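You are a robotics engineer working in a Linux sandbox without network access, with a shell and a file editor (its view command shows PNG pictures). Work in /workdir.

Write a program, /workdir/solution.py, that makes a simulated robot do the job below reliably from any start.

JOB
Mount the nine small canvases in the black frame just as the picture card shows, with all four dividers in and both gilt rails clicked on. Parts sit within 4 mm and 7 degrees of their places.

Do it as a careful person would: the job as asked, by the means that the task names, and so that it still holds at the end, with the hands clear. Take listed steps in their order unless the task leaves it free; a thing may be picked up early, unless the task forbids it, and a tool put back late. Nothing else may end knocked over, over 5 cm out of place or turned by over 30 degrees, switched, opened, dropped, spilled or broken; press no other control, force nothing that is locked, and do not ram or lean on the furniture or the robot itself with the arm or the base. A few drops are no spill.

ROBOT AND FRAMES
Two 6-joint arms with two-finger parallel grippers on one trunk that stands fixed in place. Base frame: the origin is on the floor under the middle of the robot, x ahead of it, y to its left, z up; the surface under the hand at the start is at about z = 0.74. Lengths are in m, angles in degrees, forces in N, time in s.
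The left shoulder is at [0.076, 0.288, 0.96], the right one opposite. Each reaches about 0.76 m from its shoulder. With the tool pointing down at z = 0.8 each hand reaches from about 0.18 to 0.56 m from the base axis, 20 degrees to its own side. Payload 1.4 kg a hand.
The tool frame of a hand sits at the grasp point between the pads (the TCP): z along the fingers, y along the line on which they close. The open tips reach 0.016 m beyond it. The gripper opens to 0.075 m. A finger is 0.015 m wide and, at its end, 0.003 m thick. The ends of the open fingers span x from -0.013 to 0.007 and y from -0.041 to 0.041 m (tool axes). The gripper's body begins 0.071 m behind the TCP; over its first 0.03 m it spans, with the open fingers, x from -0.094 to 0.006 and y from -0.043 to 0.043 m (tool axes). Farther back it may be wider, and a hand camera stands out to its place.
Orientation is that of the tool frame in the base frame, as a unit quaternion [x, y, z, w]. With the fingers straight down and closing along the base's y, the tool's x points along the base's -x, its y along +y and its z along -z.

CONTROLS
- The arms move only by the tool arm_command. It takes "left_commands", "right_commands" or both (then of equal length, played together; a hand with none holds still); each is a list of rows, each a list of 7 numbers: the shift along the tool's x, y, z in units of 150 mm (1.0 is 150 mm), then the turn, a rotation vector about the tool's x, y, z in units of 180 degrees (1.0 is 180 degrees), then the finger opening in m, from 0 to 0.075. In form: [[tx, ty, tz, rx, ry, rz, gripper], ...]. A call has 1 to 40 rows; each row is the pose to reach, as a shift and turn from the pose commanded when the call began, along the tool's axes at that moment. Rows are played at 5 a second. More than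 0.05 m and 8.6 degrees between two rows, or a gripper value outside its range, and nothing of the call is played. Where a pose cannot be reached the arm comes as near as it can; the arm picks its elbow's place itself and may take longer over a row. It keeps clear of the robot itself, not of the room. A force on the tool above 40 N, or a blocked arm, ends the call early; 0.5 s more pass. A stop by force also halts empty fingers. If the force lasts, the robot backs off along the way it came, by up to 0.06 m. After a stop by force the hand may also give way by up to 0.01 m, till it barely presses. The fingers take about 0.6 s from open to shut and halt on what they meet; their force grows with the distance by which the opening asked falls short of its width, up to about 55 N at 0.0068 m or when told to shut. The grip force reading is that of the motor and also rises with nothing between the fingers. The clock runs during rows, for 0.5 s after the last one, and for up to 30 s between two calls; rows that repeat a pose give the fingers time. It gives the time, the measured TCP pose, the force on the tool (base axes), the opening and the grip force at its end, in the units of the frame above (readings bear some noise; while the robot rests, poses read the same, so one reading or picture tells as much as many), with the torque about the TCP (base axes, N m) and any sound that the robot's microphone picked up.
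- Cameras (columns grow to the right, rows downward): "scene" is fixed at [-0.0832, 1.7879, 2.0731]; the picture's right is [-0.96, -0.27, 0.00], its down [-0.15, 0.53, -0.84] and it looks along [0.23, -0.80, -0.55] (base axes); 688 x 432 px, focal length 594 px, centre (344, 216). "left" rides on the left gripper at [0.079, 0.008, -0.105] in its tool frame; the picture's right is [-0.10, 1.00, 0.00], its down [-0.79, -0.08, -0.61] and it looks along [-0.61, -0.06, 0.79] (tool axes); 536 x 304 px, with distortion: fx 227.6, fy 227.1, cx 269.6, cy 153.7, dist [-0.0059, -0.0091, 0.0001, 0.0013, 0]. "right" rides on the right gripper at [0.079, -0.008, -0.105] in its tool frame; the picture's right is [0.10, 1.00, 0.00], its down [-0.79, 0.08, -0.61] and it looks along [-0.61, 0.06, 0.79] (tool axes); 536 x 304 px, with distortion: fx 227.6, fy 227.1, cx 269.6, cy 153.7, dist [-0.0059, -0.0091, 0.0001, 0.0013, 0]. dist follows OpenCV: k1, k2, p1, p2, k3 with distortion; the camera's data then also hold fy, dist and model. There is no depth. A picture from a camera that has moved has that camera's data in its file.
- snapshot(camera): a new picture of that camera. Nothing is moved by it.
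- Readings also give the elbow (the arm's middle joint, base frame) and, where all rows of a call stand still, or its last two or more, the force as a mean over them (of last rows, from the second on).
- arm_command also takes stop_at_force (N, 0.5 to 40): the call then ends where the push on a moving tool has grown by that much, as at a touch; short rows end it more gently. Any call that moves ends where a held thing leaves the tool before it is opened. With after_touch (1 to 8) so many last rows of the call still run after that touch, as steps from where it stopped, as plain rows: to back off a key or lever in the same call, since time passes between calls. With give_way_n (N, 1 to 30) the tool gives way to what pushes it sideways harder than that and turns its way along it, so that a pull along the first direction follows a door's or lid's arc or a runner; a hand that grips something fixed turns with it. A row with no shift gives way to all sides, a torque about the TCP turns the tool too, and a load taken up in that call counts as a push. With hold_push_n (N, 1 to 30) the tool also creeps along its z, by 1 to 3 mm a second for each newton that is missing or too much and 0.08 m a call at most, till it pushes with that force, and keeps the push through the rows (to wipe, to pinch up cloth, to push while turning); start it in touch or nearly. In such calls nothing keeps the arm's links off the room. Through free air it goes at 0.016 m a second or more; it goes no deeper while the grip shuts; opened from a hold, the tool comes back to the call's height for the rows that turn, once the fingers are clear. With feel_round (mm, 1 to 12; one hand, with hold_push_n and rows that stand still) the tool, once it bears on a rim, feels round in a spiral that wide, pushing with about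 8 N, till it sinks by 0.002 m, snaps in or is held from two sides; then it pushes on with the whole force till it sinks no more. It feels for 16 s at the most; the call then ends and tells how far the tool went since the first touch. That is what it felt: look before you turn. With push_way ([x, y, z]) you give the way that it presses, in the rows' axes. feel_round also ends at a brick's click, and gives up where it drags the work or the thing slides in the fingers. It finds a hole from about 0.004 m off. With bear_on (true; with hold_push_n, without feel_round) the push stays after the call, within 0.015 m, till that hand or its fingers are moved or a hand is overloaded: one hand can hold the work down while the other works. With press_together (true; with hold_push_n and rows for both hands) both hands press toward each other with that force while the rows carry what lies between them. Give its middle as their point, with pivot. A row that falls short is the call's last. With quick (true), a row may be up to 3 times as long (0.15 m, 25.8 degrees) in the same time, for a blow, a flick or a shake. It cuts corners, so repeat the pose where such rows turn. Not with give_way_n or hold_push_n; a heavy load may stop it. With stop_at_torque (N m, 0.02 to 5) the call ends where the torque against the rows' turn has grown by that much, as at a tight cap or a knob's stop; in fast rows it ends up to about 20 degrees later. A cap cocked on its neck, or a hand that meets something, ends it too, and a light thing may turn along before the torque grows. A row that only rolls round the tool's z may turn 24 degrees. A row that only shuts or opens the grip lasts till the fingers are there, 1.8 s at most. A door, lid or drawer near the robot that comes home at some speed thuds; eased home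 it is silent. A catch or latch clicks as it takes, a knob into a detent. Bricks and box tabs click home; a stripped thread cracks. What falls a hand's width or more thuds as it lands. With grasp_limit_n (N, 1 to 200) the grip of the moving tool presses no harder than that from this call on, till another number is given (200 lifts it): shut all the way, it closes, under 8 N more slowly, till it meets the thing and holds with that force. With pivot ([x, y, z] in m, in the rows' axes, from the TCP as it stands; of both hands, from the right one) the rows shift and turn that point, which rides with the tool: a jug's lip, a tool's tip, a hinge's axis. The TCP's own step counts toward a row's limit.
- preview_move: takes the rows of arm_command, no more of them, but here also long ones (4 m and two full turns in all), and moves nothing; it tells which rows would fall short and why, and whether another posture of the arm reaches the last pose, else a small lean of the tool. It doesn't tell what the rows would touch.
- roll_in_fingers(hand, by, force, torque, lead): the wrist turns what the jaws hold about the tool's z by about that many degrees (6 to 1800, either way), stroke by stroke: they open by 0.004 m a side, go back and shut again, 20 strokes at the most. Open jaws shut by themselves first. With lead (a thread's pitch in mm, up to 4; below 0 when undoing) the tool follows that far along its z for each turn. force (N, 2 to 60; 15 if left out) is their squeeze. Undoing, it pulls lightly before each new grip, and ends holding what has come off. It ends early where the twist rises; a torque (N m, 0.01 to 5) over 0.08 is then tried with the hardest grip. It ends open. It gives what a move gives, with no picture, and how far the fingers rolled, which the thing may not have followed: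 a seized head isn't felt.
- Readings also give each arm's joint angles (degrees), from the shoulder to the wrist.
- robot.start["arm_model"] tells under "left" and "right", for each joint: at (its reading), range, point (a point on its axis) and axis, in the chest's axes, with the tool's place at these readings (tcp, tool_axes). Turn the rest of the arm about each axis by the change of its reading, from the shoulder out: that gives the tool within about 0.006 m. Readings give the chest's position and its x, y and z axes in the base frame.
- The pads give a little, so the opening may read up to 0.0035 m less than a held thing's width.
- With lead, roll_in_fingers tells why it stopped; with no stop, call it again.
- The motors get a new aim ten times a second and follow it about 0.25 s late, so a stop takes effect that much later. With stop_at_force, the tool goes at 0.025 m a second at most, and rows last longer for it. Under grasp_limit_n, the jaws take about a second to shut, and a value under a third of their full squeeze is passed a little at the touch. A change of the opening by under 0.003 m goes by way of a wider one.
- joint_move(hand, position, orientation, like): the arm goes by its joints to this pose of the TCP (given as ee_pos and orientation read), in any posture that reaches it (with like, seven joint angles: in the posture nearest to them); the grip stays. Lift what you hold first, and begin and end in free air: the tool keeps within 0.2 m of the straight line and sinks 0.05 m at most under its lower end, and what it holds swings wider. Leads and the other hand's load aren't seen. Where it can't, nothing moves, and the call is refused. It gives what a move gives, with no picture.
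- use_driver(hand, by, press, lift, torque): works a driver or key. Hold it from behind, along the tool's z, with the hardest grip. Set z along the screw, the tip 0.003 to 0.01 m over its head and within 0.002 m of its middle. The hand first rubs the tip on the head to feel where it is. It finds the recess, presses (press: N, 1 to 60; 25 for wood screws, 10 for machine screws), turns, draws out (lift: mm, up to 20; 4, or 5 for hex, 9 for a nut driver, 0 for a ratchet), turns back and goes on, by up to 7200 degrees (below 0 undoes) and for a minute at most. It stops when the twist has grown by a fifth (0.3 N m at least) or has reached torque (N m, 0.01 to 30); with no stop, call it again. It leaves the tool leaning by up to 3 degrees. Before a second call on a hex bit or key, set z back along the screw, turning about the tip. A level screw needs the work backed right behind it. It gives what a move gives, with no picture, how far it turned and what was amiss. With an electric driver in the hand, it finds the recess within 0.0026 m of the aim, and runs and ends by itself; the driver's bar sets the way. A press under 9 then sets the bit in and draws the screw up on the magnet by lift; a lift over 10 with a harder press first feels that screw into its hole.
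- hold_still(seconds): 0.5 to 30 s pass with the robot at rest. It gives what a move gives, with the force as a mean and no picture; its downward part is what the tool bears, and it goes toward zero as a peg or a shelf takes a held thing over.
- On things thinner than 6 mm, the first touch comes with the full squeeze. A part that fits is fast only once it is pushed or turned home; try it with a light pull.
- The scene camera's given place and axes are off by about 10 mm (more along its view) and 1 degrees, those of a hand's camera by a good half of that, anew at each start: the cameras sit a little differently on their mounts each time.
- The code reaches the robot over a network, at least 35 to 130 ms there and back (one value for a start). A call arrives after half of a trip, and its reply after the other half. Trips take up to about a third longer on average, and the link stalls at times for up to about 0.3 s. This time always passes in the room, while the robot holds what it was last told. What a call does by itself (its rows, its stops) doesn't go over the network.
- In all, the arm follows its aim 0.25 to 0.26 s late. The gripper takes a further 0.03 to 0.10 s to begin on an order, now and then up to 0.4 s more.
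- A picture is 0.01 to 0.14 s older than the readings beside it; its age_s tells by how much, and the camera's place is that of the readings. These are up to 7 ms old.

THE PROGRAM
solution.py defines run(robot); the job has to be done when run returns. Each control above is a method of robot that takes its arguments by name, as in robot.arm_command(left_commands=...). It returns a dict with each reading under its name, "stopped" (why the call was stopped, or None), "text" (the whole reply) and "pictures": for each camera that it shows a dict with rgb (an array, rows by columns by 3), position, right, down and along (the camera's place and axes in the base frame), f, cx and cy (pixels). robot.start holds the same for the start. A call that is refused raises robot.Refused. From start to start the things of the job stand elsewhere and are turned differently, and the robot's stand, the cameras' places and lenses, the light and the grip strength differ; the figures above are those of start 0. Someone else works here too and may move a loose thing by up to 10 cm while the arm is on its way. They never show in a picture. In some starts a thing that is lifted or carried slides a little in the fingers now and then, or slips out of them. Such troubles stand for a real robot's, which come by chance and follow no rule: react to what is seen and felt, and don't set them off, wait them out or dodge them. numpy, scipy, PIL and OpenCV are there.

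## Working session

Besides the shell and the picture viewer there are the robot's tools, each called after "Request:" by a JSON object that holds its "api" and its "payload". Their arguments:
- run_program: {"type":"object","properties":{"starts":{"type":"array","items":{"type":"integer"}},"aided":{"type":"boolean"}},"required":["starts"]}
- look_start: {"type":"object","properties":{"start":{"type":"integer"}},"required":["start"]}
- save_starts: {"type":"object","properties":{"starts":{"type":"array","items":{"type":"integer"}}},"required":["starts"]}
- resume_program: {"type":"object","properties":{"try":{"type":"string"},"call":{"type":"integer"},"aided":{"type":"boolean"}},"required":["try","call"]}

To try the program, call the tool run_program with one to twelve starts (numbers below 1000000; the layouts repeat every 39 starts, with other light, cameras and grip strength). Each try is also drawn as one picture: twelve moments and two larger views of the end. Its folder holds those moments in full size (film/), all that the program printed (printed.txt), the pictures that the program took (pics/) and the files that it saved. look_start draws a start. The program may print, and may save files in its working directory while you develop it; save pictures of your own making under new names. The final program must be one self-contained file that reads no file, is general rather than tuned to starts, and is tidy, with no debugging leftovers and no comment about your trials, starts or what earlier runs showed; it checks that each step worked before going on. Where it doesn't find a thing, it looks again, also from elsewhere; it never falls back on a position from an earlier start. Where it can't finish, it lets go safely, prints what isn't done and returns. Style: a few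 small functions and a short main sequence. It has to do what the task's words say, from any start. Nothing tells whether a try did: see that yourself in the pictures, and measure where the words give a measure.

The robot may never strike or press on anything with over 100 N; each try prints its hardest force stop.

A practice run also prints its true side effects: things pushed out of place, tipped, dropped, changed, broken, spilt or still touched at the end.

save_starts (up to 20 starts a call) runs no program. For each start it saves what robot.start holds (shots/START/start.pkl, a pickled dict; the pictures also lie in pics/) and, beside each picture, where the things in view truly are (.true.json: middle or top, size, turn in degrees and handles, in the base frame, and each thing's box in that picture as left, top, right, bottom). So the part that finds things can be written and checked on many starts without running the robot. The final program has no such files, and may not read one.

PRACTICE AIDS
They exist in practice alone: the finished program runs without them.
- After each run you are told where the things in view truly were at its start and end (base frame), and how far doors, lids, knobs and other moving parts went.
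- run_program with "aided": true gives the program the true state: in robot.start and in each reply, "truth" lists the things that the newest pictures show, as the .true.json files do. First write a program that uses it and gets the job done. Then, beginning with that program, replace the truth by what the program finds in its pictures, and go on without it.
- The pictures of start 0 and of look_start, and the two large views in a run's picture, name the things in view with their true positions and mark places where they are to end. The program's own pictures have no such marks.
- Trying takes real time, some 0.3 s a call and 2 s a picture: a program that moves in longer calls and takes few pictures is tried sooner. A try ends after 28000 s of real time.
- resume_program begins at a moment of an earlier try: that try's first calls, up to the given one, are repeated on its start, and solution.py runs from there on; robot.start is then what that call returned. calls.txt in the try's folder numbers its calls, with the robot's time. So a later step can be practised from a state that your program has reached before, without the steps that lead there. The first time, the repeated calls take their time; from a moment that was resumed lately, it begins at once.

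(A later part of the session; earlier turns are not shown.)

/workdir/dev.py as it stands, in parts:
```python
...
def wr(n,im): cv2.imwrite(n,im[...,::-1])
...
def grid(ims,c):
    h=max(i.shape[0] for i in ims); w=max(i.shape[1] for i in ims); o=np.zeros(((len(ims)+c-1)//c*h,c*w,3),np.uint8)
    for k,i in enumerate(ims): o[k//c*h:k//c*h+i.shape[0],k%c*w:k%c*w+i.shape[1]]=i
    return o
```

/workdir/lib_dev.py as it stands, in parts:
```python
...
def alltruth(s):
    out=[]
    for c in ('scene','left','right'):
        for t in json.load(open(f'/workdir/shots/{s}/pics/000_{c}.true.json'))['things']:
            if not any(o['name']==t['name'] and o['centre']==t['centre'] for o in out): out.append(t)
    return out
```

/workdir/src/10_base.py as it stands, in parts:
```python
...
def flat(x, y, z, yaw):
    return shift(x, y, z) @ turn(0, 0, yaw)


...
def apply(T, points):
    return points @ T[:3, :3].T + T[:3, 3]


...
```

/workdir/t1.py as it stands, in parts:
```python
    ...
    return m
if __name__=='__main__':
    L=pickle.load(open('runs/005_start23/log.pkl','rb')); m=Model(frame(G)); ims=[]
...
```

```bash
cd /workdir && cat src/30_view.py src/35_find.py
```

```text
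# ---------------------------------------------------------------- pictures

FINGER_OUTLINE = np.array([(-50.2, 2.3, -35.9), (-7.3, -0.2, 12.4), (4.9, 0.5, 15.9), (6.4, 2.6, 14),
                           (6.1, 7.6, -12.4), (6.4, 23, -50.2), (11.7, 19.8, -60.9)]) / 1000
FINGER_ROOT = np.array([(6, 0, -60), (-60, 0, -60), (6, 0, 15)]) / 1000


def sample(image, pixels):
    flat_pixels = pixels.astype(np.float32).reshape(len(pixels), -1, 2)
    values = cv2.remap(image, flat_pixels, None, cv2.INTER_LINEAR, borderMode=cv2.BORDER_REPLICATE)
    return values.reshape(pixels.shape[:-1] + image.shape[2:])


def balanced(rgb):
    """The picture without its colour cast."""
    pixels = cv2.blur(rgb, (5, 5))[:220:4, ::4].reshape(-1, 3) + 1
    level = pixels.mean(1)
    grey = (np.ptp(pixels, axis=1) < 0.35 * level) & (level > 40) & (level < 200)
    return rgb / np.median(pixels[grey] / level[grey, None], 0).astype(np.float32) if grey.any() else rgb


def find_edges(image, pixels, normals, contrast, search):
    """The offset along each normal to the best step of the given colour, and its strength."""
    steps = np.arange(-search - 1.5, search + 1.6, 0.5)
    line = pixels[:, None] + steps[None, :, None] * normals[:, None]
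    along = normals[:, None, ::-1] * [1, -1]
    profile = np.mean([sample(image, line + a * along) for a in (-1.5, 0, 1.5)], 0)
    profile = np.einsum('nsc,nc->ns', profile, unit(contrast))
    slope, steps = profile[:, 4:] - profile[:, :-4], steps[3:-3]
    before, here, after = slope[:, :-2], slope[:, 1:-1], slope[:, 2:]
    strength = np.where((here >= before) & (here > after), np.maximum(here, 0), 0)
    best = (np.sqrt(strength) * np.exp(-0.5 * (steps / search) ** 2)).argmax(1)
    a, b, c, strength = (v[np.arange(len(best)), best] for v in (before, here, after, strength))
    return steps[best] + 0.25 * (a - c) / np.minimum(a - 2 * b + c, -1e-6) * (strength > 0), strength


class View:
    """A hand camera's picture, with the camera's pose in the base frame."""

    def __init__(self, picture, hand, mount, gap):
        self.picture, self.hand, self.camera, self.gap = picture, hand, hand @ mount, gap
        self.rgb = balanced(picture['rgb'].astype(np.float32))
        self.sharp, self.soft = (cv2.GaussianBlur(self.rgb, (0, 0), s) for s in (0.7, 1.3))
        hidden = np.zeros(self.rgb.shape[:2], np.uint8)
        hidden[228:, 60:-60] = 1
        for side in (1, -1):
            finger = (np.r_[FINGER_OUTLINE, FINGER_ROOT] + [0, gap / 2, 0]) * [1, side, 1]
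            cv2.fillConvexPoly(hidden, cv2.convexHull(np.int32(self.pixels(apply(hand, finger)))), 1)
        self.clear = 1 - cv2.dilate(hidden, np.ones((9, 9), np.uint8))
        self.clear[:3], self.clear[-3:], self.clear[:, :3], self.clear[:, -3:] = 0, 0, 0, 0

    def project(self, points):
        """Pixels of points in the camera's own frame; those behind it land far outside."""
        lens = self.picture
        k1, k2, p1, p2 = lens['dist'][:4]
        ahead = points[..., 2] > 0.02
        x, y = (np.where(ahead, points[..., k] / np.maximum(points[..., 2], 0.02), 9) for k in (0, 1))
        r2 = np.minimum(x * x + y * y, 3)
        k = 1 + k1 * r2 + k2 * r2 * r2
        return np.stack([(x * k + 2 * p1 * x * y + p2 * (r2 + 2 * x * x)) * lens['f'] + lens['cx'],
                         (y * k + 2 * p2 * x * y + p1 * (r2 + 2 * y * y)) * lens['fy'] + lens['cy']], -1)

    def pixels(self, points):
        return self.project(apply(inverse(self.camera), points))

    def shows(self, pixels):
        return sample(self.clear, pixels) > 0

    def flattened(self, image, plane, cells, pitch):
        """The image as it lies on a plane, seen from above, and where that is in view."""
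        steps = (np.arange(cells) - (cells - 1) / 2) * pitch
        x, y = np.meshgrid(steps, -steps)
        pixels = self.pixels(apply(plane, np.stack([x, y, 0 * x], -1)))
        return sample(image, pixels), self.shows(pixels)

    def on_plane(self, pixels, z):
        """The points at height z that are seen at these pixels."""
        lens = self.picture
        matrix = np.array([[lens['f'], 0, lens['cx']], [0, lens['fy'], lens['cy']], [0, 0, 1]])
        rays = cv2.undistortPoints(np.reshape(pixels, (-1, 1, 2)).astype(float), matrix,
                                   np.array(lens['dist'], float))[:, 0]
        rays = np.c_[rays, np.ones(len(rays))] @ self.camera[:3, :3].T
        return self.camera[:3, 3] + rays * (z - self.camera[2, 3]) / np.minimum(rays[:, 2:], -1e-3)

    def cast(self, scene, rays):
        """Depth and colour that the bodies of a scene, (shape, pose), give along camera rays."""
        depth, colour = np.full(len(rays), np.inf), np.tile(scene[0][0].ground, (len(rays), 1))
        for shape, T in scene:
            camera = inverse(T) @ self.camera
            reach, surface = shape.hit(camera[:3, 3], rays @ camera[:3, :3].T)
            nearer = reach < depth
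            depth[nearer], colour[nearer] = reach[nearer], surface[nearer]
        return depth, colour

    def edges(self, shape, T, others):
        """The edge points that should show: points, their normals in the picture, the step."""
        scene, local = [(shape, T), *others], inverse(self.camera) @ T
        points = apply(local, shape.points)
        keep = np.flatnonzero(self.shows(self.project(points)))
        keep = keep[self.cast(scene, points[keep])[0] > 0.998]
        points = points[keep]
        along = unit(self.project(points + 1e-4 * shape.tangents[keep] @ local[:3, :3].T)
                     - self.project(points))
        normals = along[:, ::-1] * [1, -1]
        pixel = np.c_[normals, np.zeros(len(keep))] / self.picture['f']
        rays = np.concatenate([points / points[:, 2:] + s * pixel for s in (-2, -0.3, 0.3, 2)])
        a, b, c, d = self.cast(scene, rays)[1].reshape(4, -1, 3)
        step = np.linalg.norm(c - b, axis=1)
        clean = (step > 20) & (np.linalg.norm([a - b, d - c], axis=2).max(0) < 0.35 * step)
        return shape.points[keep[clean]], normals[clean], (c - b)[clean]

    def fit(self, shape, guess, spread, others=(), searches=(12, 8, 5, 3, 2)):
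        """Moves a shape onto its edges in the picture. The spread (m, degrees, own axes) tells
        how far the guess may be off. Gives the pose and the share of edge points that agree."""
        T, swell = guess, 0.0
        prior = np.diag(np.r_[spread[:3], np.radians(spread[3:]), 0.05 if shape in BARS else 1e-5] ** -2.0)
        for search in searches:
            points, normals, contrast = self.edges(shape, T, others)
            if len(points) < 12:
                return T, 0.0
            pixels = self.pixels(apply(T, points))
            offsets, strength = find_edges(self.sharp if search < 8 else self.soft,
                                           pixels, normals, contrast, search)
            found, trust = pixels + offsets[:, None] * normals, np.minimum(strength / 25, 1) ** 2
            for round_ in range(5):
                local = inverse(self.camera) @ T
                seen = apply(local, points * [1 + swell, 1, 1])
                error = np.sum((found - self.project(seen)) * normals, 1)
                pull = np.c_[normals, -np.sum(normals * seen[:, :2], 1) / seen[:, 2]]
                pull = self.picture['f'] * pull / seen[:, 2:] @ local[:3, :3]
                jacobian = np.c_[pull, np.cross(points, pull), pull[:, 0] * points[:, 0]]
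                scale = max(search / (2 + round_), 0.5)
                weighted = jacobian.T * trust / (1 + (error / scale) ** 2) ** 2 / scale ** 2
                back = to_vector(inverse(T) @ guess)
                step = np.linalg.solve(weighted @ jacobian + prior, weighted @ error
                                       + prior @ np.r_[back[:3], np.radians(back[3:]), -swell])
                T, swell = T @ from_vector(np.r_[step[:3], np.degrees(step[3:6])]), swell + step[6]
        return T, float(np.mean(trust * (np.abs(error) < 1)))

    def slide(self, shape, T, reach, play, others=()):
        """Slides a bar along itself to where its ends and notches show best; gives how well."""
        offsets, scores = np.arange(-reach, reach + 1e-6, 0.0007), []
        marks = shape.points[(shape.tangents[:, 0] == 1) & (np.abs(shape.points[:, 0]) < 0.0045)
                             & (shape.points[:, 2] > 0.004)]
        scene, back = [(shape, T), *others], inverse(self.camera)
        for line in marks.reshape(-1, np.sum((marks[:, 1:] == marks[0, 1:]).all(1)), 3):
            middle = apply(back @ T, line.mean(0))
            along = (back @ T)[:3, 1] * 0.0004
            depth, colour = self.cast(scene, np.array([middle, middle - along, middle + along]))
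            if depth[0] < 0.997 or np.linalg.norm(colour[2] - colour[1]) < 20:
                continue
            pixels = self.pixels(apply(T, line + offsets[:, None, None] * [0, 1, 0]))
            across = unit(pixels[-1] - pixels[0])
            before, after = (sample(self.sharp, pixels + s * across) for s in (-1, 1))
            step = (after - before) @ unit(colour[2] - colour[1]) / ((after + before).mean(2) + 40)
            scores.append(np.where(self.shows(pixels).all(1), np.tanh(np.median(step, 1) / 0.2), 0.15))
        scores = np.array(scores or [0 * offsets])
        total = (cv2.dilate(scores, np.ones((1, 2 * int(play / 0.0007) + 1))) * 0.9 + scores * 0.1).mean(0)
        best = np.argmax(total - 0.05 * (offsets / reach) ** 2)
        return T @ shift(0, offsets[best], 0), total[best]


# ---------------------------------------------------------------- finding things

def peaks(score, apart, least, most):
    """The highest local maxima as (score, row, column)."""
    rows, columns = np.nonzero((score >= cv2.dilate(score, np.ones(apart, np.uint8))) & (score > least))
    found = []
    for value, row, column in sorted(zip(score[rows, columns], rows, columns), reverse=True):
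        if all(abs(row - r) > apart[0] / 2 or abs(column - c) > apart[1] / 2 for _, r, c in found):
            found.append((value, row, column))
            if len(found) == most:
                break
    return found


def on_map(plane, cells, pitch, row, column):
    return plane @ shift((column - (cells - 1) / 2) * pitch, ((cells - 1) / 2 - row) * pitch, 0)


def sweep(view, feature, plane, reach, pitch, yaws, rate, apart):
    """Turns a top view through the yaws and gives the poses that are rated best, best first."""
    cells = int(2 * reach / pitch)
    top, shown = view.flattened(feature, plane, cells, pitch)
    top, found = np.where(shown, top, np.nan).astype(np.float32), []
    for yaw in yaws:
        matrix = cv2.getRotationMatrix2D(((cells - 1) / 2,) * 2, -float(yaw), 1)
        score = rate(cv2.warpAffine(top, matrix, (cells, cells), borderValue=np.nan))
        found += [(value, on_map(plane @ turn(0, 0, yaw), cells, pitch, row, column))
                  for value, row, column in peaks(score, apart, 0.4, 8)]
    return [T for _, T in sorted(found, key=lambda item: -item[0])]


def find_frame(view, around, slack):
    """The frame's pose and how well it fits; slack is how far the camera's pose may be off."""
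    def rate(top):
        total = 0
        for axis, side in itertools.product((0, 1), (1, -1)):
            step = np.roll(top, 2 * side, axis) - np.roll(top, -2 * side, axis)
            step = np.nan_to_num(np.clip(step / 0.5, 0, 1), nan=0.2)
            step = cv2.blur(cv2.dilate(step, np.ones((5, 1) if axis == 0 else (1, 5))),
                            (56, 1) if axis == 0 else (1, 56))
            total = total + np.roll(step, 30 * side, axis) / 4
        return total

    tried, best = [], (None, 0.0)
    for T in sweep(view, np.log(view.soft.max(2) + 15), flat(*around[:2], BENCH + 0.012, 0), 0.4, 0.004,
                   range(0, 90, 4), rate, (15, 15)):
        if len(tried) < 4 and best[1] < 0.6 and all(distance(T, other) > 0.03 for other in tried):
            tried.append(T)
            spread = slack * np.array([0.03, 0.03, 0.03, 8, 8, 8])
            T, _ = view.fit(FRAME, levelled(T, BENCH), spread, searches=(20, 20, 14, 14, 10, 6, 4))
            for yaw in (0, 90, 180, 270):
                turned, quality = view.fit(FRAME, T @ turn(0, 0, yaw), spread, searches=(4, 3, 2))
                if quality > best[1] and shows_plate(view, turned):
                    best = turned, quality
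    return best


def shows_plate(view, frame):
    """Whether the title plate is where this pose of the frame has it."""
    line = np.linspace((-0.03, -0.111, 0.016), (0.03, -0.111, 0.016), 12)
    plate, beside = (view.pixels(apply(frame, line + (x, 0, 0))) for x in (0, 0.07))
    tint = [sample(view.soft, pixels) @ [0.5, 0.5, -1] for pixels in (plate, beside)]
    return np.mean((tint[0] > tint[1] + 15) & view.shows(plate)) > 0.4


def support(view, T):
    """The height that a bar lies at: the dividers' wooden rest shows beside it."""
    line = np.linspace((0, -0.045, 0), (0, 0.045, 0), 12)
    colours = np.array([sample(view.soft, view.pixels(apply(levelled(T, BENCH + 0.004), line + (x, 0, 0))))
                        for x in (-0.022, 0.022)])
    wood = (colours[..., 0] - colours[..., 2] > 0.2 * colours[..., 0] + 3).mean(1)
    return BENCH + 0.012 * (wood.max() > 0.6)


def fit_bar(view, shape, guess, others=()):
    """A bar's pose, and a quality from its sides, its ends and notches, and its colour."""
    T, _ = view.fit(shape, guess, (0.01, 0.001, 0.0005, 0.3, 0.3, 4), others, (8, 5, 3))
    T, _ = view.slide(shape, T, 0.06, 0.0015 if shape is SHORT else 0.0035, others)
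    T, sides = view.fit(shape, T, (0.003, 0.003, 0.002, 0.3, 0.3, 1), others, (4, 3, 2))
    ends = view.slide(shape, T, 0.003, 0.0015, others)[1]
    line = view.pixels(apply(T, np.linspace((0, -0.094, shape.height), (0, 0.094, shape.height), 30)))
    colours, shown = sample(view.sharp, line), view.shows(line)
    golden = colours @ [0.5, 0.5, -1] > 0.17 * colours.max(1)
    right = shown & (golden == (shape is RAIL))
    if shape is LONG:
        around, in_view = view.flattened(view.soft.min(2), T, 24, 0.01)
        right &= colours.min(1) > min(1.2 * np.percentile(around[in_view | ~in_view.any()], 60),
                                      0.9 * around.max())
    if right.sum() < max(15, 0.85 * shown.sum()) or ends < 0.33:
        return T, 0.0
    return T, sides * (0.5 + 0.5 * right.mean()) * min(0.6 + 0.6 * ends, 1)


def find_bars(view, shapes, around, reach):
    """The dividers or the rails near a point, as (shape, pose, quality)."""
    red, green, blue = view.sharp.transpose(2, 0, 1)
    if RAIL in shapes:
        feature, beside = (2 * green - red - blue) / (view.sharp.mean(2) + 30) * 1.5, 10
    else:
        feature, beside = np.log(view.sharp.min(2) + 15), 6

    def rate(top):
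        middle = np.minimum(np.roll(top, 1, 1), np.roll(top, -1, 1))
        ridge = middle - np.maximum(np.roll(top, beside, 1), np.roll(top, -beside, 1))
        return cv2.blur(np.nan_to_num(np.clip(ridge / 0.2, 0, 1), nan=0.1), (3, 96))

    tried, found = [], []
    for T in sweep(view, feature, flat(*around[:2], BENCH + 0.018, 0), reach + 0.1, 0.002,
                   range(0, 180, 3), rate, (61, 11)):
        if len(tried) < 8 and not any((abs(inverse(other) @ T)[:2, 3] < (0.02, 0.15)).all() for other in tried):
            tried.append(T)
            for shape in shapes:
                fitted, quality = fit_bar(view, shape, sighted(view, T, support(view, T), shape))
                if quality > 0.4:
                    found.append((shape, fitted, quality))
                    break
    return found


def sighted(view, T, z, shape):
    """The level pose at height z whose top lies on the line of sight to T."""
    eye = view.camera[:3, 3]
    point = eye + (T[:3, 3] - eye) * (z + shape.height - eye[2]) / (T[2, 3] - eye[2])
    return flat(point[0], point[1], z, yaw_of(T))


def match_motif(view, shape, top, slack, scale=1.0):
    """How well a canvas's motif shows on a plane near its origin, and where."""
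    cells, pitch = 23 + 2 * slack, 0.002 * scale
    patch, shown = view.flattened(view.sharp, top, cells, pitch)
    motif = shape.motif[1:-1, 1:-1]
    score = (cv2.matchTemplate(patch, motif, cv2.TM_CCOEFF_NORMED)
             - 4 * (1 - cv2.matchTemplate(patch, motif, cv2.TM_CCORR_NORMED)))
    score -= 3 * (1 - cv2.matchTemplate(np.float32(shown), np.ones((23, 23), np.float32), cv2.TM_CCORR) / 529)
    row, column = np.unravel_index(score.argmax(), score.shape)
    return score[row, column], on_map(top, len(score), pitch, row, column)


def find_canvas(view, shape, around, reach, z=BENCH):
    """The best match for a canvas near a point, as (pose, quality)."""
    plane, cells = flat(*around[:2], z + 0.017, 0), int(2 * reach / 0.005) + 10
    top, shown = view.flattened(view.soft, plane, cells, 0.005)
    tint, wanted = top - top.mean(2, keepdims=True), shape.colours[0] - shape.colours[0].mean()
    alike = (unit(tint) @ unit(wanted) > 0.93) & (np.ptp(top, axis=2) > 0.25 * top.max(2) + 5) & shown
    share = cv2.blur(np.float32(alike), (10, 10)) - 0.5 * cv2.blur(np.float32(alike), (22, 22))
    best = None, 0.0
    for _, row, column in peaks(share, (11, 11), 0.3, 4):
        T = on_map(plane, cells, 0.005, row, column) @ shift(0, 0, 0.005)
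        score, T = max((match_motif(view, shape, T @ turn(0, 0, yaw), 9) for yaw in range(0, 360, 8)),
                       key=lambda match: match[0])
        if score > 0.25:
            T, edges = view.fit(shape, T @ shift(0, 0, -0.022), (0.005, 0.005, 0.002, 0.5, 0.5, 8),
                                searches=(5, 3, 2))
            quality = min(edges + 0.2, match_motif(view, shape, T @ shift(0, 0, 0.022), 1)[0])
            best = max(best, (T, quality), key=lambda match: match[1])
    return best


CARD_SCALE = 1.065
CELLS = [(0.066 * column, -0.066 * row) for row in (-1, 0, 1) for column in (-1, 0, 1)]


def on_card(card):
    """The plane of the card's drawing, from the pose of the point under its middle."""
    return card @ shift(0, 0, 0.138) @ turn(60, 0, 0)


def find_card(views):
    """Where the card's drawing stands: coloured tiles, white dividers, gold rails, black frame."""
    marks = [[(x + d, y + d) for x, y in CELLS for d in (-0.017, 0.017)],
             [(x, y) for x in (-0.08, 0, 0.08) for y in (-0.033, 0.033)] + [(-0.13, 0), (0, -0.133)],
             [(x, y) for x in (-0.107, 0.107) for y in (-0.085, 0, 0.085)] + [(0, -0.111)],
             [(x, y) for x in (-0.1, -0.06, 0.06, 0.1) for y in (-0.111, 0.111)]]
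    marks = [apply(on_card(pose()), CARD_SCALE * np.c_[m, np.zeros(len(m))]) for m in marks]
    maps = []
    for view in views:
        top, level = view.soft.max(2), np.median(view.soft.max(2)[view.clear > 0])
        vivid = np.ptp(view.soft, axis=2) > 0.35 * top + 5
        kinds = (vivid, ~vivid & (top > level), vivid & (view.soft @ [-1, 2, -1] > 0.2 * top), top < 0.55 * level)
        maps.append([cv2.blur(np.float32(kind) - 0.5, (5, 5)) * view.clear for kind in kinds])

    def best(xs, ys, yaws):
        spots = np.array([(x, y, BENCH) for x in xs for y in ys])
        scores = [sum(sample(image, view.pixels(spots[:, None] + apply(turn(0, 0, yaw), points))).sum(1)
                      for view, images in zip(views, maps) for image, points in zip(images, marks))
                  for yaw in yaws]
        k, spot = np.unravel_index(np.argmax(scores), np.shape(scores))
        return *spots[spot, :2], yaws[k]

    x, y, yaw = best(np.arange(0.55, 1.0, 0.018), np.arange(-0.35, 0.45, 0.015), np.arange(-120, -59, 10))
    steps = np.arange(-4, 5)
    x, y, yaw = best(x + 0.005 * steps, y + 0.004 * steps, yaw + 2.5 * steps)
    return flat(x, y, BENCH, yaw)


def read_card(views, card):
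    """The canvases in the order of the cells, or None where the card is not read surely."""
    scores = np.array([[max(match_motif(view, shape, on_card(card) @ shift(CARD_SCALE * x, CARD_SCALE * y, 0),
                                        10, 1.1)[0] for view in views)
                        for shape in CANVASES] for x, y in CELLS])
    cells, shapes = linear_sum_assignment(scores, maximize=True)
    return [CANVASES[k] for k in shapes], scores


def find_bench_edge(views):
    """How far ahead the grey bench begins."""
    grey, seen = 0, 0
    for view in views:
        top, shown = view.flattened(view.soft, flat(0.3, 0, BENCH, -90), 120, 0.005)
        level = np.median(view.soft.max(2)[view.clear > 0])
        grey = grey + (shown & (np.ptp(top, axis=2) < 0.25 * top.max(2)) & (top.max(2) > 0.5 * min(level, 150))).sum(1)
        seen = seen + shown.sum(1)
    return 0.6 - 0.005 * (np.argmax(np.cumsum(grey - 0.3 * seen)) + 1)
```

```bash
cd /workdir && cat src/40_arm.py dev.py exp.py data.py
```

```text
# ---------------------------------------------------------------- one arm

OPEN, TIP = 0.075, 0.016
STIFFNESS = np.array([80, 80, 80, 40, 10, 10])


def stirred(rows, first, last, period=3):
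    """The rows with small level circles laid over them, which free the joints from friction."""
    phases = 2 * np.pi * np.arange(len(rows)) / period
    return [shift(radius * np.cos(phase), radius * np.sin(phase), 0) @ T
            for T, radius, phase in zip(rows, np.linspace(first, last, len(rows)), phases)]


class Arm:
    """Moves one hand in true coordinates: the motors' readings corrected by joint offsets."""

    def __init__(self, robot, name, side):
        self.robot, self.name, self.side = robot, name, side
        self.base = np.array([0.06, 0.3 * side, 0.96])
        self.offsets = np.zeros(6)
        self.note(robot.start)
        self.aim, self.opening = self.reading, OPEN
        lens = robot.start['pictures'][name]
        axes = Rotation.from_matrix(np.c_[lens['right'], lens['down'], lens['along']]).as_matrix()
        self.mount = inverse(self.reading) @ pose(axes, lens['position'])

    def note(self, reply):
        self.reply = reply
        self.reading = pose(Rotation.from_quat(reply[self.name + '_orientation']).as_matrix(),
                            reply[self.name + '_ee_pos'])
        self.gap = reply[self.name + '_finger_gap']

    def corrected(self, T, sign=1):
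        return forward(self.base, joints(self.base, T) + sign * self.offsets)

    @property
    def hand(self):
        return self.corrected(self.reading)

    @property
    def goal(self):
        return self.corrected(self.aim)

    def reaches(self, T):
        return margin(self.base, T, self.offsets)

    def look(self):
        picture = self.robot.snapshot(camera=self.name)['pictures'][self.name]
        return View(picture, self.hand, self.mount, self.gap)

    def play(self, poses, **options):
        """Plays true poses, one a row; tells whether they ran to the end."""
        if self.reaches(np.array(poses)).min() < -3:
            raise Trouble(f'the {self.name} arm does not reach there')
        aims = [self.corrected(T, -1) for T in poses]
        for first in range(0, len(aims), 40):
            part = aims[first:first + 40]
            rows = [[*(to_vector(inverse(self.aim) @ T) / np.repeat([0.15, 180], 3)), self.opening]
                    for T in part]
            self.note(self.robot.arm_command(**{self.name + '_commands': rows}, **options))
            self.aim = self.reading if self.reply['stopped'] else part[-1]
            if self.reply['stopped']:
                return False
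        return True

    def polar(self, T):
        x, y, z = T[:3, 3] - self.base
        swing = np.degrees(np.arctan2(y, x))
        upright = turn(0, 0, -swing) @ T @ turn(0, 180, 0)
        return np.r_[np.hypot(x, y), swing, z,
                     Rotation.from_matrix(upright[:3, :3]).as_euler('ZYX', degrees=True)]

    def path(self, *stops, step=0.025, start=None):
        """Rows through the given poses, swinging round the shoulder between them."""
        rows, last = [], self.goal if start is None else start
        for stop in stops:
            a, b = self.polar(last), self.polar(stop)
            length = np.linalg.norm([b[0] - a[0], np.radians(b[1] - a[1]) * max(a[0], b[0]), b[2] - a[2]])
            angle = np.linalg.norm(b[3:] - a[3:] + [b[1] - a[1], 0, 0])
            count = int(max(length / step, angle / 7)) + 1
            for r, swing, z, yaw, lean, side in np.linspace(a, b, count + 1)[1:]:
                rows.append(flat(*self.base, swing) @ flat(r, 0, z, yaw) @ turn(0, lean, 0)
                            @ turn(side, 0, 0) @ turn(0, 180, 0))
            last = stop
        return rows

    def move(self, *stops, step=0.025, settle=0.0):
        rows = self.path(*stops, step=step)
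        rows += stirred([stops[-1]] * 18, settle, 0) if settle else []
        if not self.play(rows + [stops[-1]] * 2):
            raise Trouble(f"the {self.name} arm was stopped: {self.reply['stopped']}")

    def pressed(self, T):
        """The shift of the aim for each newton that the soft arm is to press straight down."""
        q = joints(self.base, T)
        jacobian = np.array([forward(self.base, q + np.degrees(e))[:3, 3] - T[:3, 3]
                             for e in 1e-4 * np.eye(6)]).T / 1e-4
        return -(jacobian / STIFFNESS) @ jacobian[2]

    def fingers(self, opening, **options):
        self.opening = float(np.clip(opening, 0, OPEN))
        self.play([self.goal] * 4, **options)

    def find_mount(self):
        """Finds where the camera truly sits from the outline of the open fingers."""
        view = self.look()
        shares = [(k, (j + 0.5) / n) for k, n in enumerate((14, 3, 2, 14, 12, 6)) for j in range(n)]
        points = np.array([FINGER_OUTLINE[k] * (1 - s) + FINGER_OUTLINE[k + 1] * s for k, s in shares])
        along = unit(np.array([FINGER_OUTLINE[k + 1] - FINGER_OUTLINE[k] for k, _ in shares]))
        points = points + [0, self.gap / 2, 0]
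        points, along = np.r_[points, points * [1, -1, 1]], np.r_[along, along * [-1, 1, -1]]

        def outline(offset, points=points):
            return view.project(apply(inverse(self.mount), points - offset))

        normals = unit(outline(0, points + 1e-4 * along) - outline(0))[:, ::-1] * [1, -1]
        brightness = np.log(view.soft.mean(2) + 10)
        grid = np.array(list(itertools.product(np.arange(-0.018, 0.019, 0.0015), repeat=3)))
        pixels = outline(grid[:, None])
        steps = sample(brightness, pixels + 2 * normals) - sample(brightness, pixels - 2 * normals)
        offset = grid[np.clip(steps, -0.6, 0.6).mean(1).argmax()]
        for search in (4, 2, 2):
            found, strength = find_edges(view.sharp, outline(offset), normals,
                                         np.ones_like(points), search)
            found, trust = outline(offset) + found[:, None] * normals, np.minimum(strength / 40, 1)
            offset = least_squares(lambda o: trust * np.sum((found - outline(o)) * normals, 1),
                                   offset, loss='cauchy', f_scale=0.5, x_scale=0.001).x
        self.mount = shift(*offset) @ self.mount

    def calibrate(self, sightings, frame):
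        """Solves joint offsets and camera mount from (reading, frame in the camera) pairs."""
        spread = np.array([1.5, 1.5, 2, 3, 2, 4, 1, 1, 90] + [0.0005] * 3 + [0.4] * 3)
        angles = [joints(self.base, reading) for reading, _ in sightings]

        def mount(x):
            return shift(0, 0, TIP) @ from_vector(x[9:]) @ shift(0, 0, -TIP) @ self.mount

        def errors(scaled):
            x = scaled * spread
            misses = [to_vector(inverse(forward(self.base, q + x[:6])) @ frame @ flat(x[6], x[7], 0, x[8])
                                @ inverse(mount(x) @ seen)) for q, (_, seen) in zip(angles, sightings)]
            return np.r_[np.ravel(misses / np.repeat([0.001, 0.25], 3)), scaled]

        result = least_squares(errors, np.zeros(15), loss='soft_l1')
        x = result.x * spread
        self.offsets, self.mount = x[:6], mount(x)
        return frame @ flat(x[6], x[7], 0, x[8]), np.sqrt(np.mean(result.fun[:-15] ** 2))
# dev harness: loads the sources, adds logging
import glob,pickle,time,os,sys,json
for _f in sorted(glob.glob('/workdir/src/[0-9]*.py')): exec(compile(open(_f).read(),_f,'exec'))
np.set_printoptions(suppress=True,linewidth=200,precision=2)
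def mm(T): v=to_vector(T); return np.r_[v[:3]*1000,v[3:]].round(2)
def say(*a):
    with open('log.txt','a') as f: print(*a,file=f)
def draw(view,items,K=2,gam=0.6):
    im=cv2.resize((255*np.clip(view.rgb/255.,0,1)**gam).astype(np.uint8),None,fx=K,fy=K,interpolation=cv2.INTER_CUBIC)
    for i,(s,T) in enumerate(items):
        P,n,c=view.edges(s,T,items[:i]+items[i+1:])
        if len(P)==0: continue
        uv=view.pixels(apply(T,P)); off,st=find_edges(view.sharp,uv,n,c,2)
        for u,o,w in zip(uv,off,st):
            cv2.circle(im,tuple(np.round(((u+.5)*K-.5)*8).astype(int)),6,(0,255,0) if abs(o)<1 and w>10 else (255,0,0),-1,cv2.LINE_AA,3)
    return im
def wr(n,im): cv2.imwrite(n,im[...,::-1])
def things(arm):
    return arm.robot.snapshot(camera=arm.name)['truth']
def tpose(t): return flat(t['centre'][0],t['centre'][1],t['foot_top_z'][0],t['yaw'])
_VIEWS=[]; TAG=['']
def _look(self):
    r=self.robot.snapshot(camera=self.name); p=r['pictures'][self.name]
    with open('views.pkl','ab') as f: pickle.dump(dict(n=len(_VIEWS),arm=self.name,p={k:v for k,v in p.items() if k!='rgb'},reading=self.reading,offsets=self.offsets,mount=self.mount,gap=self.gap,truth=r.get('truth'),tag=TAG[0],time=self.reply['time_s']),f)
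    _VIEWS.append(1); v=View(p,self.hand,self.mount,self.gap); v.n=len(_VIEWS)-1; v.truth=r.get('truth'); return v
Arm.look=_look
def views(d,final=False):
    out=[]; fs=[f for f in sorted(glob.glob(d+'/pics/*.png'),key=lambda f:int(f.split('/')[-1].split('_')[0])) if '/000_' not in f]
    with open(d+'/views.pkl','rb') as f:
        while True:
            try: out.append(pickle.load(f))
            except EOFError: break
    last={m['arm']:m for m in out}
    for m,f in zip(out,fs):
        m['file']=f
        if final: m['offsets'],m['mount']=last[m['arm']]['offsets'],last[m['arm']]['mount']
    return out
def mkview(m):
    base=np.array([.06,.3 if m['arm']=='left' else -.3,.96])
    v=View(dict(m['p'],rgb=cv2.imread(m['file'])[...,::-1].copy()),forward(base,joints(base,m['reading'])+m['offsets']),m['mount'],m['gap']); v.n=m['n']; v.truth=m['truth']; return v
def grid(ims,c):
    h=max(i.shape[0] for i in ims); w=max(i.shape[1] for i in ims); o=np.zeros(((len(ims)+c-1)//c*h,c*w,3),np.uint8)
    for k,i in enumerate(ims): o[k//c*h:k//c*h+i.shape[0],k%c*w:k%c*w+i.shape[1]]=i
    return o
exec(open('/workdir/dev.py').read())
def viewpoint(point,yaw,lean,away,angle=24):
    hand=hand_at(0,0,0,yaw,lean); a=np.radians(angle)
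    return shift(*(point-apply(hand,np.array([.079-away*np.sin(a),0,-.105+away*np.cos(a)]))))@hand
def near(arm,T):
    for k in range(40):
        d=(T[:3,3]-arm.base)*[1,1,0]; r=np.linalg.norm(d)
        if arm.reaches(T)>=8 and r>.19: break
        T=shift(*(unit(d)*.01*np.sign(.3-r)))@shift(0,0,-.004*(T[2,3]>.9))@T
    return T
def calib(arm,F):
    TAG[0]='mount'; arm.find_mount(); arm.opening=0; S=[]; c=F[:3,3]; d=c-arm.base; rad=np.degrees(np.arctan2(d[1],d[0])); TAG[0]='calib'
    for yaw,lean,away in ((0,0,.3),(-60,0,.25),(-25,22,.30),(0,28,.42),(0,10,.42),(0,22,.24),(60,0,.25),(0,0,.21)):
        arm.move(near(arm,viewpoint(c,rad+yaw,lean,away,28))); v=arm.look()
        if not S: G,q=max((v.fit(FRAME,F,[.03,.03,.03,8,8,8],searches=(25,20,16,10,6,4,3,2),start=F@turn(0,0,a)) for a in(-5,0,5)),key=lambda x:x[1])
        else: G,q=v.fit(FRAME,F,[.015,.015,.015,4,4,4],searches=(16,10,6,4,3,2))
        if q>.5:
            S.append((arm.reading,inverse(v.camera)@G)); m=arm.mount; F,e=arm.calibrate(S,F); m2=arm.mount; arm.mount=m
        say('calib',q,mm(inverse(F)@G),arm.offsets,e)
    arm.mount=m2
    return F
def grip(part,along,depth,height,back,lean):
    # hand pose in the part's frame; faces +y (back=0) or -y (180); fingers' lowest point depth below the top
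    a=np.radians(lean); low=TIP*np.cos(a)+.006*abs(np.sin(a))
    return turn(0,0,90+back)@hand_at(-along-TIP*np.sin(a),0,height-depth+low,0,lean)
def where(t): return (t['name'],t['centre'],t['yaw'],t['tilt'])
def pick(arm,shape,P,G,width,others=()):
    arm.opening=width+.018
    arm.move(shift(0,0,.07)@P@G,shift(0,0,.035)@P@G); v=arm.look()
    Q,q=v.fit(shape,P,[.008,.008,.004,.5,.5,3],others); say('pre',q,mm(inverse(P)@Q))
    P=levelled(Q,Q[2,3]); arm.move(shift(0,0,.015)@P@G,P@G,step=.008,settle=.006)
    v=arm.look(); Q,q=v.fit(shape,P,[.003,.003,.002,.3,.3,2],others,searches=(6,4,2,2)); E=G@inverse(v.hand)@Q; say('at',q,mm(E))
    arm.fingers(0); E=E.copy(); e=to_vector(E); H=inverse(G)@from_vector([0,e[1],e[2],e[3],0,0])
    arm.move(shift(0,0,.035)@P@G,step=.01); v=arm.look(); Q,q=v.fit(shape,v.hand@H,[.001,.002,.0003,.3,.3,1],searches=(5,3,2,2)); say('lifted',q,mm(inverse(v.hand@H)@Q),arm.gap,tz(arm))
    return H
def tz(arm,name='divider'):
    p=arm.hand[:3,3]; t=min((t for t in things(arm) if name in t['name']),key=lambda t:np.linalg.norm(t['centre']-p)); return t['centre'],t['foot_top_z']
def measure(arm,shape,H,F,place,placed,tag):
    v=arm.look(); pl=[(s,F@T) for s,T in placed]
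    G,q=v.fit(FRAME,F,[.004,.004,.003,1,1,1],[(shape,v.hand@H)]+pl)
    Q,q2=v.fit(shape,v.hand@H,[.001,.002,.0003,.3,.3,1],[(FRAME,G)]+[(s,G@T) for s,T in placed],searches=(5,3,2,2))
    E=inverse(G@place)@Q
    say(tag,'q %.2f %.2f'%(q,q2),'frame',mm(inverse(F)@G),'inhand',mm(inverse(v.hand@H)@Q),'ERR',mm(E),'F',arm.reply[arm.name+'_contact_force'],'lag',((arm.hand-arm.goal)[:3,3]*1000).round(1))
    wr('m%d_%s.png'%(time.time(),tag),draw(v,[(FRAME,G),(shape,Q)]+[(s,G@T) for s,T in placed]))
    return G,inverse(v.hand)@Q,E

def lean_for(arm,mk,poses):
    for lean in range(0,45,5):
        if min(arm.reaches(shift(0,0,dz)@P@mk(lean)) for P in poses for dz in (0,.04))>14: return lean
    raise Trouble('no lean')

def snd(arm):
    t=[l for l in arm.reply['text'].split('\n') if not l.startswith(('left','right','time','chest'))]
    if t: say('   TEXT',t,[k for k in arm.reply if not k.startswith(('left','right','time','chest'))])
def put(arm,shape,H,F,place,placed,rim):
    tgt=lambda dz:F@shift(0,0,dz)@place@inverse(H)
    arm.move(tgt(.04)); F,H,E=measure(arm,shape,H,F,place,placed,'high')
    for k in range(3):
        arm.move(tgt(rim+.005),step=.01,settle=.007); F,H,E=measure(arm,shape,H,F,place,placed,'hover')
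        if abs(E[0,3])<.0006 and abs(E[1,3])<.0008 and abs(yaw_of(E))<.25: break
    for k in range(3):
        arm.play(stirred([tgt(z) for z in np.linspace(rim+.003 if k==0 else -.005,-.005,21)],.004+.002*k,.003)+[tgt(-.005)]*2); snd(arm)
        F2,H2,E=measure(arm,shape,H,F,place,placed,'down')
        if E[2,3]<.0015: break
    return F,H
def check(arm,F,items):
    arm.opening=0; c=F[:3,3]; d=c-arm.base; rad=np.degrees(np.arctan2(d[1],d[0]))
    T=viewpoint(c,rad,5,.25,26)
    for k in range(20):
        if arm.reaches(T)<8: T=shift(*(-unit(d*[1,1,0])*.01))@T
    arm.move(T); v=arm.look(); G,q=v.fit(FRAME,F,[.004,.004,.003,1,1,1],[(s,F@T) for s,T in items]); sc=[(FRAME,G)]+[(s,G@T) for s,T in items]
    for i,(s,T) in enumerate(items):
        Q,q=v.fit(s,G@T,[.003,.003,.003,2,1,1],sc[:i+1]+sc[i+2:],searches=(5,3,2,2)); say('  check',i,'%.2f'%q,mm(inverse(G@T)@Q))
    wr('check%d.png'%time.time(),draw(v,sc)); return G

def search(arm,T,H,rim,top,low,n,amp,per,stir=0):
    # T: seated part pose
    P=shift(0,0,rim)@T; give=arm.pressed(P@inverse(H)); rows=[]
    for k,(z,g) in enumerate(zip(np.linspace(top,low,n),np.ones(n))):
        w=np.array(amp)*np.sin(2*np.pi*k/np.array(per))*min(1,(n-1-k)/4)
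        d=np.array([0,0,z]) if z>0 else give*z/give[2]
        rows.append(shift(*d)@P@flat(w[0]/1000,w[1]/1000,0,w[2])@inverse(H))
    arm.play(stirred(rows,stir,stir*.5) if stir else rows); snd(arm)
    return (arm.hand@H)[2,3]-T[2,3]
exec(open('/workdir/dev.py').read())
RUNS=['runs/014_start8']+[f'runs/015_start{s}' for s in (3,11,15,17,18,19,30,6)]
def world(V):
    seen=[]
    for t in (t for m in V for t in m['truth']):
        if not any(o['name']==t['name'] and np.linalg.norm(np.subtract(o['centre'],t['centre']))<.02 for o in seen): seen.append(t)
    return seen
def restpose(W):
    d=[t for t in W if 'divider' in t['name'] and 'rest' not in t['name']]; c=np.mean([t['centre'] for t in d],0); return flat(c[0],c[1],BENCH,d[0]['yaw'])
```

View /workdir/start0/pics/000_scene.png

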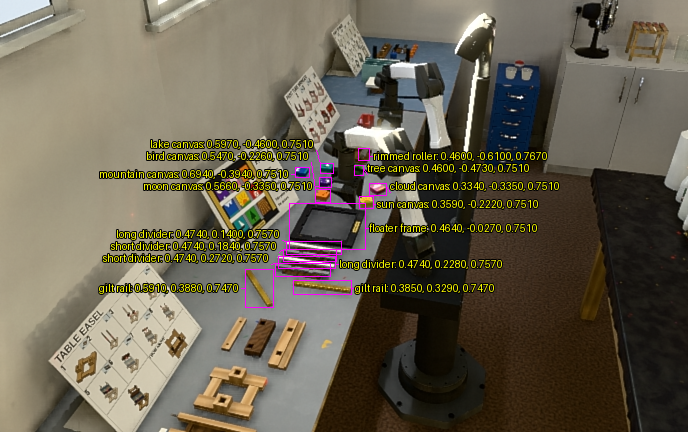

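```bash
cd /workdir && cat lib_dev.py; ls runs; ls runs/015_start3 runs/015_start3/pics | head -80; ls shots/0 shots/0/pics; cat shots/0/pics/*scene*.true.json | head -c 2500
```

```text
import pickle, json, numpy as np, cv2
def load(s): return pickle.load(open(f'/workdir/shots/{s}/start.pkl','rb'))
def truth(s): return json.load(open(f'/workdir/shots/{s}/pics/000_scene.true.json'))['things']
def save(n,rgb): cv2.imwrite(f'/workdir/v/{n}.png',rgb[...,::-1])
def up(a,k): return cv2.resize(a,None,fx=k,fy=k,interpolation=cv2.INTER_CUBIC)
def grid(ims,c):
    h=max(i.shape[0] for i in ims); w=max(i.shape[1] for i in ims)
    r=(len(ims)+c-1)//c
    o=np.zeros((r*h,c*w,3),np.uint8)
    for k,i in enumerate(ims): o[k//c*h:k//c*h+i.shape[0],k%c*w:k%c*w+i.shape[1]]=i
    return o
def alltruth(s):
    out=[]
    for c in ('scene','left','right'):
        for t in json.load(open(f'/workdir/shots/{s}/pics/000_{c}.true.json'))['things']:
            if not any(o['name']==t['name'] and o['centre']==t['centre'] for o in out): out.append(t)
    return out
002_start1
004_start1
005_start0
005_start11
005_start18
005_start23
005_start37
005_start5
006_start11
006_start23
006_start37
007_start23
008_start23
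009_start23
010_start11
010_start23
011_start11
011_start23
012_start11
012_start23
013_start11
013_start23
014_start17
014_start20
014_start3
014_start30
014_start6
014_start8
015_start11
015_start15
015_start17
015_start18
015_start19
015_start3
015_start30
015_start6
016_start23
runs/015_start3:
calls.txt
film
film.png
log.txt
pics
printed.txt
solution.py
views.pkl

runs/015_start3/pics:
000_left.json
000_left.png
000_right.json
000_right.png
000_scene.json
000_scene.png
004_left.json
004_left.png
005_left.json
005_left.png
007_left.json
007_left.png
010_left.json
010_left.png
012_left.json
012_left.png
015_left.json
015_left.png
017_left.json
017_left.png
019_left.json
019_left.png
022_left.json
022_left.png
024_left.json
024_left.png
027_left.json
027_left.png
029_left.json
029_left.png
032_left.json
032_left.png
034_left.json
034_left.png
037_left.json
037_left.png
039_left.json
039_left.png
042_left.json
042_left.png
044_left.json
044_left.png
046_left.json
046_left.png
049_left.json
049_left.png
051_left.json
051_left.png
053_left.json
053_left.png
055_left.json
055_left.png
058_left.json
058_left.png
064_right.json
064_right.png
065_right.json
065_right.png
067_right.json
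067_right.png
070_right.json
070_right.png
072_right.json
072_right.png
075_right.json
075_right.png
077_right.json
077_right.png
079_right.json
shots/0:
pics
start.pkl

shots/0/pics:
000_left.json
000_left.png
000_left.true.json
000_right.json
000_right.png
000_right.true.json
000_scene.json
000_scene.png
000_scene.true.json
{"time_s": 0.0, "things": [{"name": "floater frame", "centre": [0.464, -0.027, 0.751], "size": [0.244, 0.244, 0.023], "yaw": -89.0, "tilt": 0, "foot_top_z": [0.74, 0.763], "box": [289, 203, 365, 249]}, {"name": "short divider", "centre": [0.474, 0.272, 0.757], "size": [0.014, 0.196, 0.01], "yaw": -90.0, "tilt": 0, "foot_top_z": [0.752, 0.762], "box": [275, 263, 330, 276]}, {"name": "long divider", "centre": [0.474, 0.228, 0.757], "size": [0.014, 0.208, 0.01], "yaw": -90.0, "tilt": 0, "foot_top_z": [0.752, 0.762], "box": [278, 256, 335, 268]}, {"name": "short divider", "centre": [0.474, 0.184, 0.757], "size": [0.014, 0.196, 0.01], "yaw": -90.0, "tilt": 0, "foot_top_z": [0.752, 0.762], "box": [283, 249, 336, 261]}, {"name": "long divider", "centre": [0.474, 0.14, 0.757], "size": [0.014, 0.208, 0.01], "yaw": -90.0, "tilt": 0, "foot_top_z": [0.752, 0.762], "box": [286, 241, 341, 254]}, {"name": "moon canvas", "centre": [0.566, -0.335, 0.751], "size": [0.05, 0.05, 0.022], "yaw": 4.0, "tilt": 0, "foot_top_z": [0.74, 0.762], "box": [319, 177, 331, 187]}, {"name": "cloud canvas", "centre": [0.334, -0.335, 0.751], "size": [0.05, 0.05, 0.022], "yaw": -126.0, "tilt": 0, "foot_top_z": [0.74, 0.762], "box": [369, 183, 386, 195]}, {"name": "bird canvas", "centre": [0.547, -0.226, 0.751], "size": [0.05, 0.05, 0.022], "yaw": 84.0, "tilt": 0, "foot_top_z": [0.74, 0.762], "box": [315, 189, 330, 202]}, {"name": "mountain canvas", "centre": [0.694, -0.394, 0.751], "size":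 [0.05, 0.05, 0.022], "yaw": -90.0, "tilt": 0, "foot_top_z": [0.74, 0.762], "box": [295, 167, 309, 177]}, {"name": "sun canvas", "centre": [0.359, -0.222, 0.751], "size": [0.05, 0.05, 0.022], "yaw": -156.0, "tilt": 0, "foot_top_z": [0.74, 0.762], "box": [359, 196, 373, 208]}, {"name": "lake canvas", "centre": [0.597, -0.46, 0.751], "size": [0.05, 0.05, 0.022], "yaw": -175.0, "tilt": 0, "foot_top_z": [0.74, 0.762], "box": [320, 163, 333, 173]}, {"name": "tree canvas", "centre": [0.46, -0.473, 0.751], "size": [0.05, 0.05, 0.022], "yaw": -71.0, "tilt": 0, "foot_top_z": [0.74, 0.762], "box": [354, 165, 363, 175]}, {"name": "field canvas", "centre": [0.446, -0.248, 0.751], "size": [0.05, 0.05, 0.022], "yaw": 35.0, "tilt": 0, "foot_top_z": [0.74, 0.762]}, {"name": "gilt rail", "centre": [0.385, 0.329, 0.747], "size": [0.018, 0.2, 0.014], "yaw": -87.0, "tilt": 0, "foot_top_z": [0.74, 0.754], "box": [293, 280, 351, 294]}, {"name": "gilt rail", "centre": [0.591, 0.388, 0.747], "size": [0.018, 0.2, 0.014], "yaw": -136.
```

```bash
cd /workdir && cat > t21.py <<'EOF'
exec(open('dev.py').read())
from lib_dev import alltruth, load
def plan_img(things,label,K=420):
    W,H=int(1.3*K*.62),int(.75*K*.62); k=K*.62
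    im=np.full((H,W,3),255,np.uint8)
    px=lambda p:(int(W/2-p[1]*k),int(H-(p[0]-.1)*k))
    for s in (1,-1):
        for r in (.5,.64): cv2.circle(im,px((.06,.3*s)),int(r*k),(215,215,215),1)
    for t in things:
        T=flat(*t['centre'],t['yaw']); h=np.array(t['size'][:2])/2
        c=apply(T,np.array([[a*h[0],b*h[1],0] for a,b in((1,1),(1,-1),(-1,-1),(-1,1))]))
        n=t['name']; col=(0,0,0) if 'frame' in n else (200,150,0) if 'rail' in n else (0,0,255) if 'short' in n else (0,160,255) if 'long' in n else (200,0,0) if 'canvas' in n else (0,180,0)
        cv2.polylines(im,[np.array([px(p) for p in c])],True,col,1)
        if 'frame' in n: cv2.circle(im,px(apply(T,np.array([0,-.11,0]))),3,col,-1)
    cv2.putText(im,label,(3,14),0,.5,(0,0,0),1); im[0]=0; im[:,0]=0
    return im
if __name__=='__main__':
    ims=[plan_img(alltruth(s),str(s)) for s in range(39)]
    wr('v/layouts.png',grid(ims,5))
    R=[]
    for s in range(39):
        r=sorted([np.hypot(t['centre'][0]-.06,t['centre'][1]+.3) for t in alltruth(s) if 'canvas' in t['name']])
        rl=sorted([np.hypot(t['centre'][0]-.06,t['centre'][1]-.3) for t in alltruth(s) if 'rail' in t['name'] or 'divid' in t['name']])
        print(s,len(r),[round(float(x),3) for x in r if x>.6 or x<.2],len(rl),[round(float(x),3) for x in rl if x>.55 or x<.25],end=' | ')
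EOF
python t21.py
```

```text
0 8 [0.641] 6 [] | 1 9 [] 6 [] | 2 9 [0.646] 6 [] | 3 9 [0.694, 0.712, 0.752] 6 [] | 4 8 [0.195] 7 [] | 5 9 [0.193, 0.627] 6 [] | 6 9 [] 6 [0.573] | 7 9 [0.182, 0.185] 6 [] | 8 9 [] 6 [] | 9 9 [0.652] 6 [] | 10 9 [] 6 [] | 11 9 [] 6 [] | 12 9 [0.672, 0.682] 6 [] | 13 9 [0.2] 6 [] | 14 9 [0.641, 0.669, 0.673] 6 [] | 15 9 [0.671] 6 [] | 16 9 [0.637] 6 [] | 17 9 [0.615] 6 [] | 18 9 [] 6 [] | 19 9 [0.634] 6 [] | 20 9 [0.607, 0.69] 6 [] | 21 9 [] 6 [] | 22 9 [0.179] 6 [0.235] | 23 9 [0.153, 0.181] 6 [] | 24 9 [0.615] 6 [] | 25 9 [0.656] 6 [] | 26 9 [] 6 [] | 27 9 [0.603] 6 [] | 28 9 [0.606, 0.696] 6 [] | 29 9 [0.619] 6 [] | 30 9 [0.606, 0.618, 0.634] 6 [0.554] | 31 9 [] 6 [] | 32 9 [] 6 [] | 33 9 [0.197, 0.626] 6 [] | 34 9 [0.648] 6 [] | 35 9 [0.64, 0.697] 6 [] | 36 9 [0.627, 0.68] 6 [] | 37 9 [0.145, 0.192] 6 [] | 38 9 [0.602, 0.628, 0.658] 6 [] | 
```

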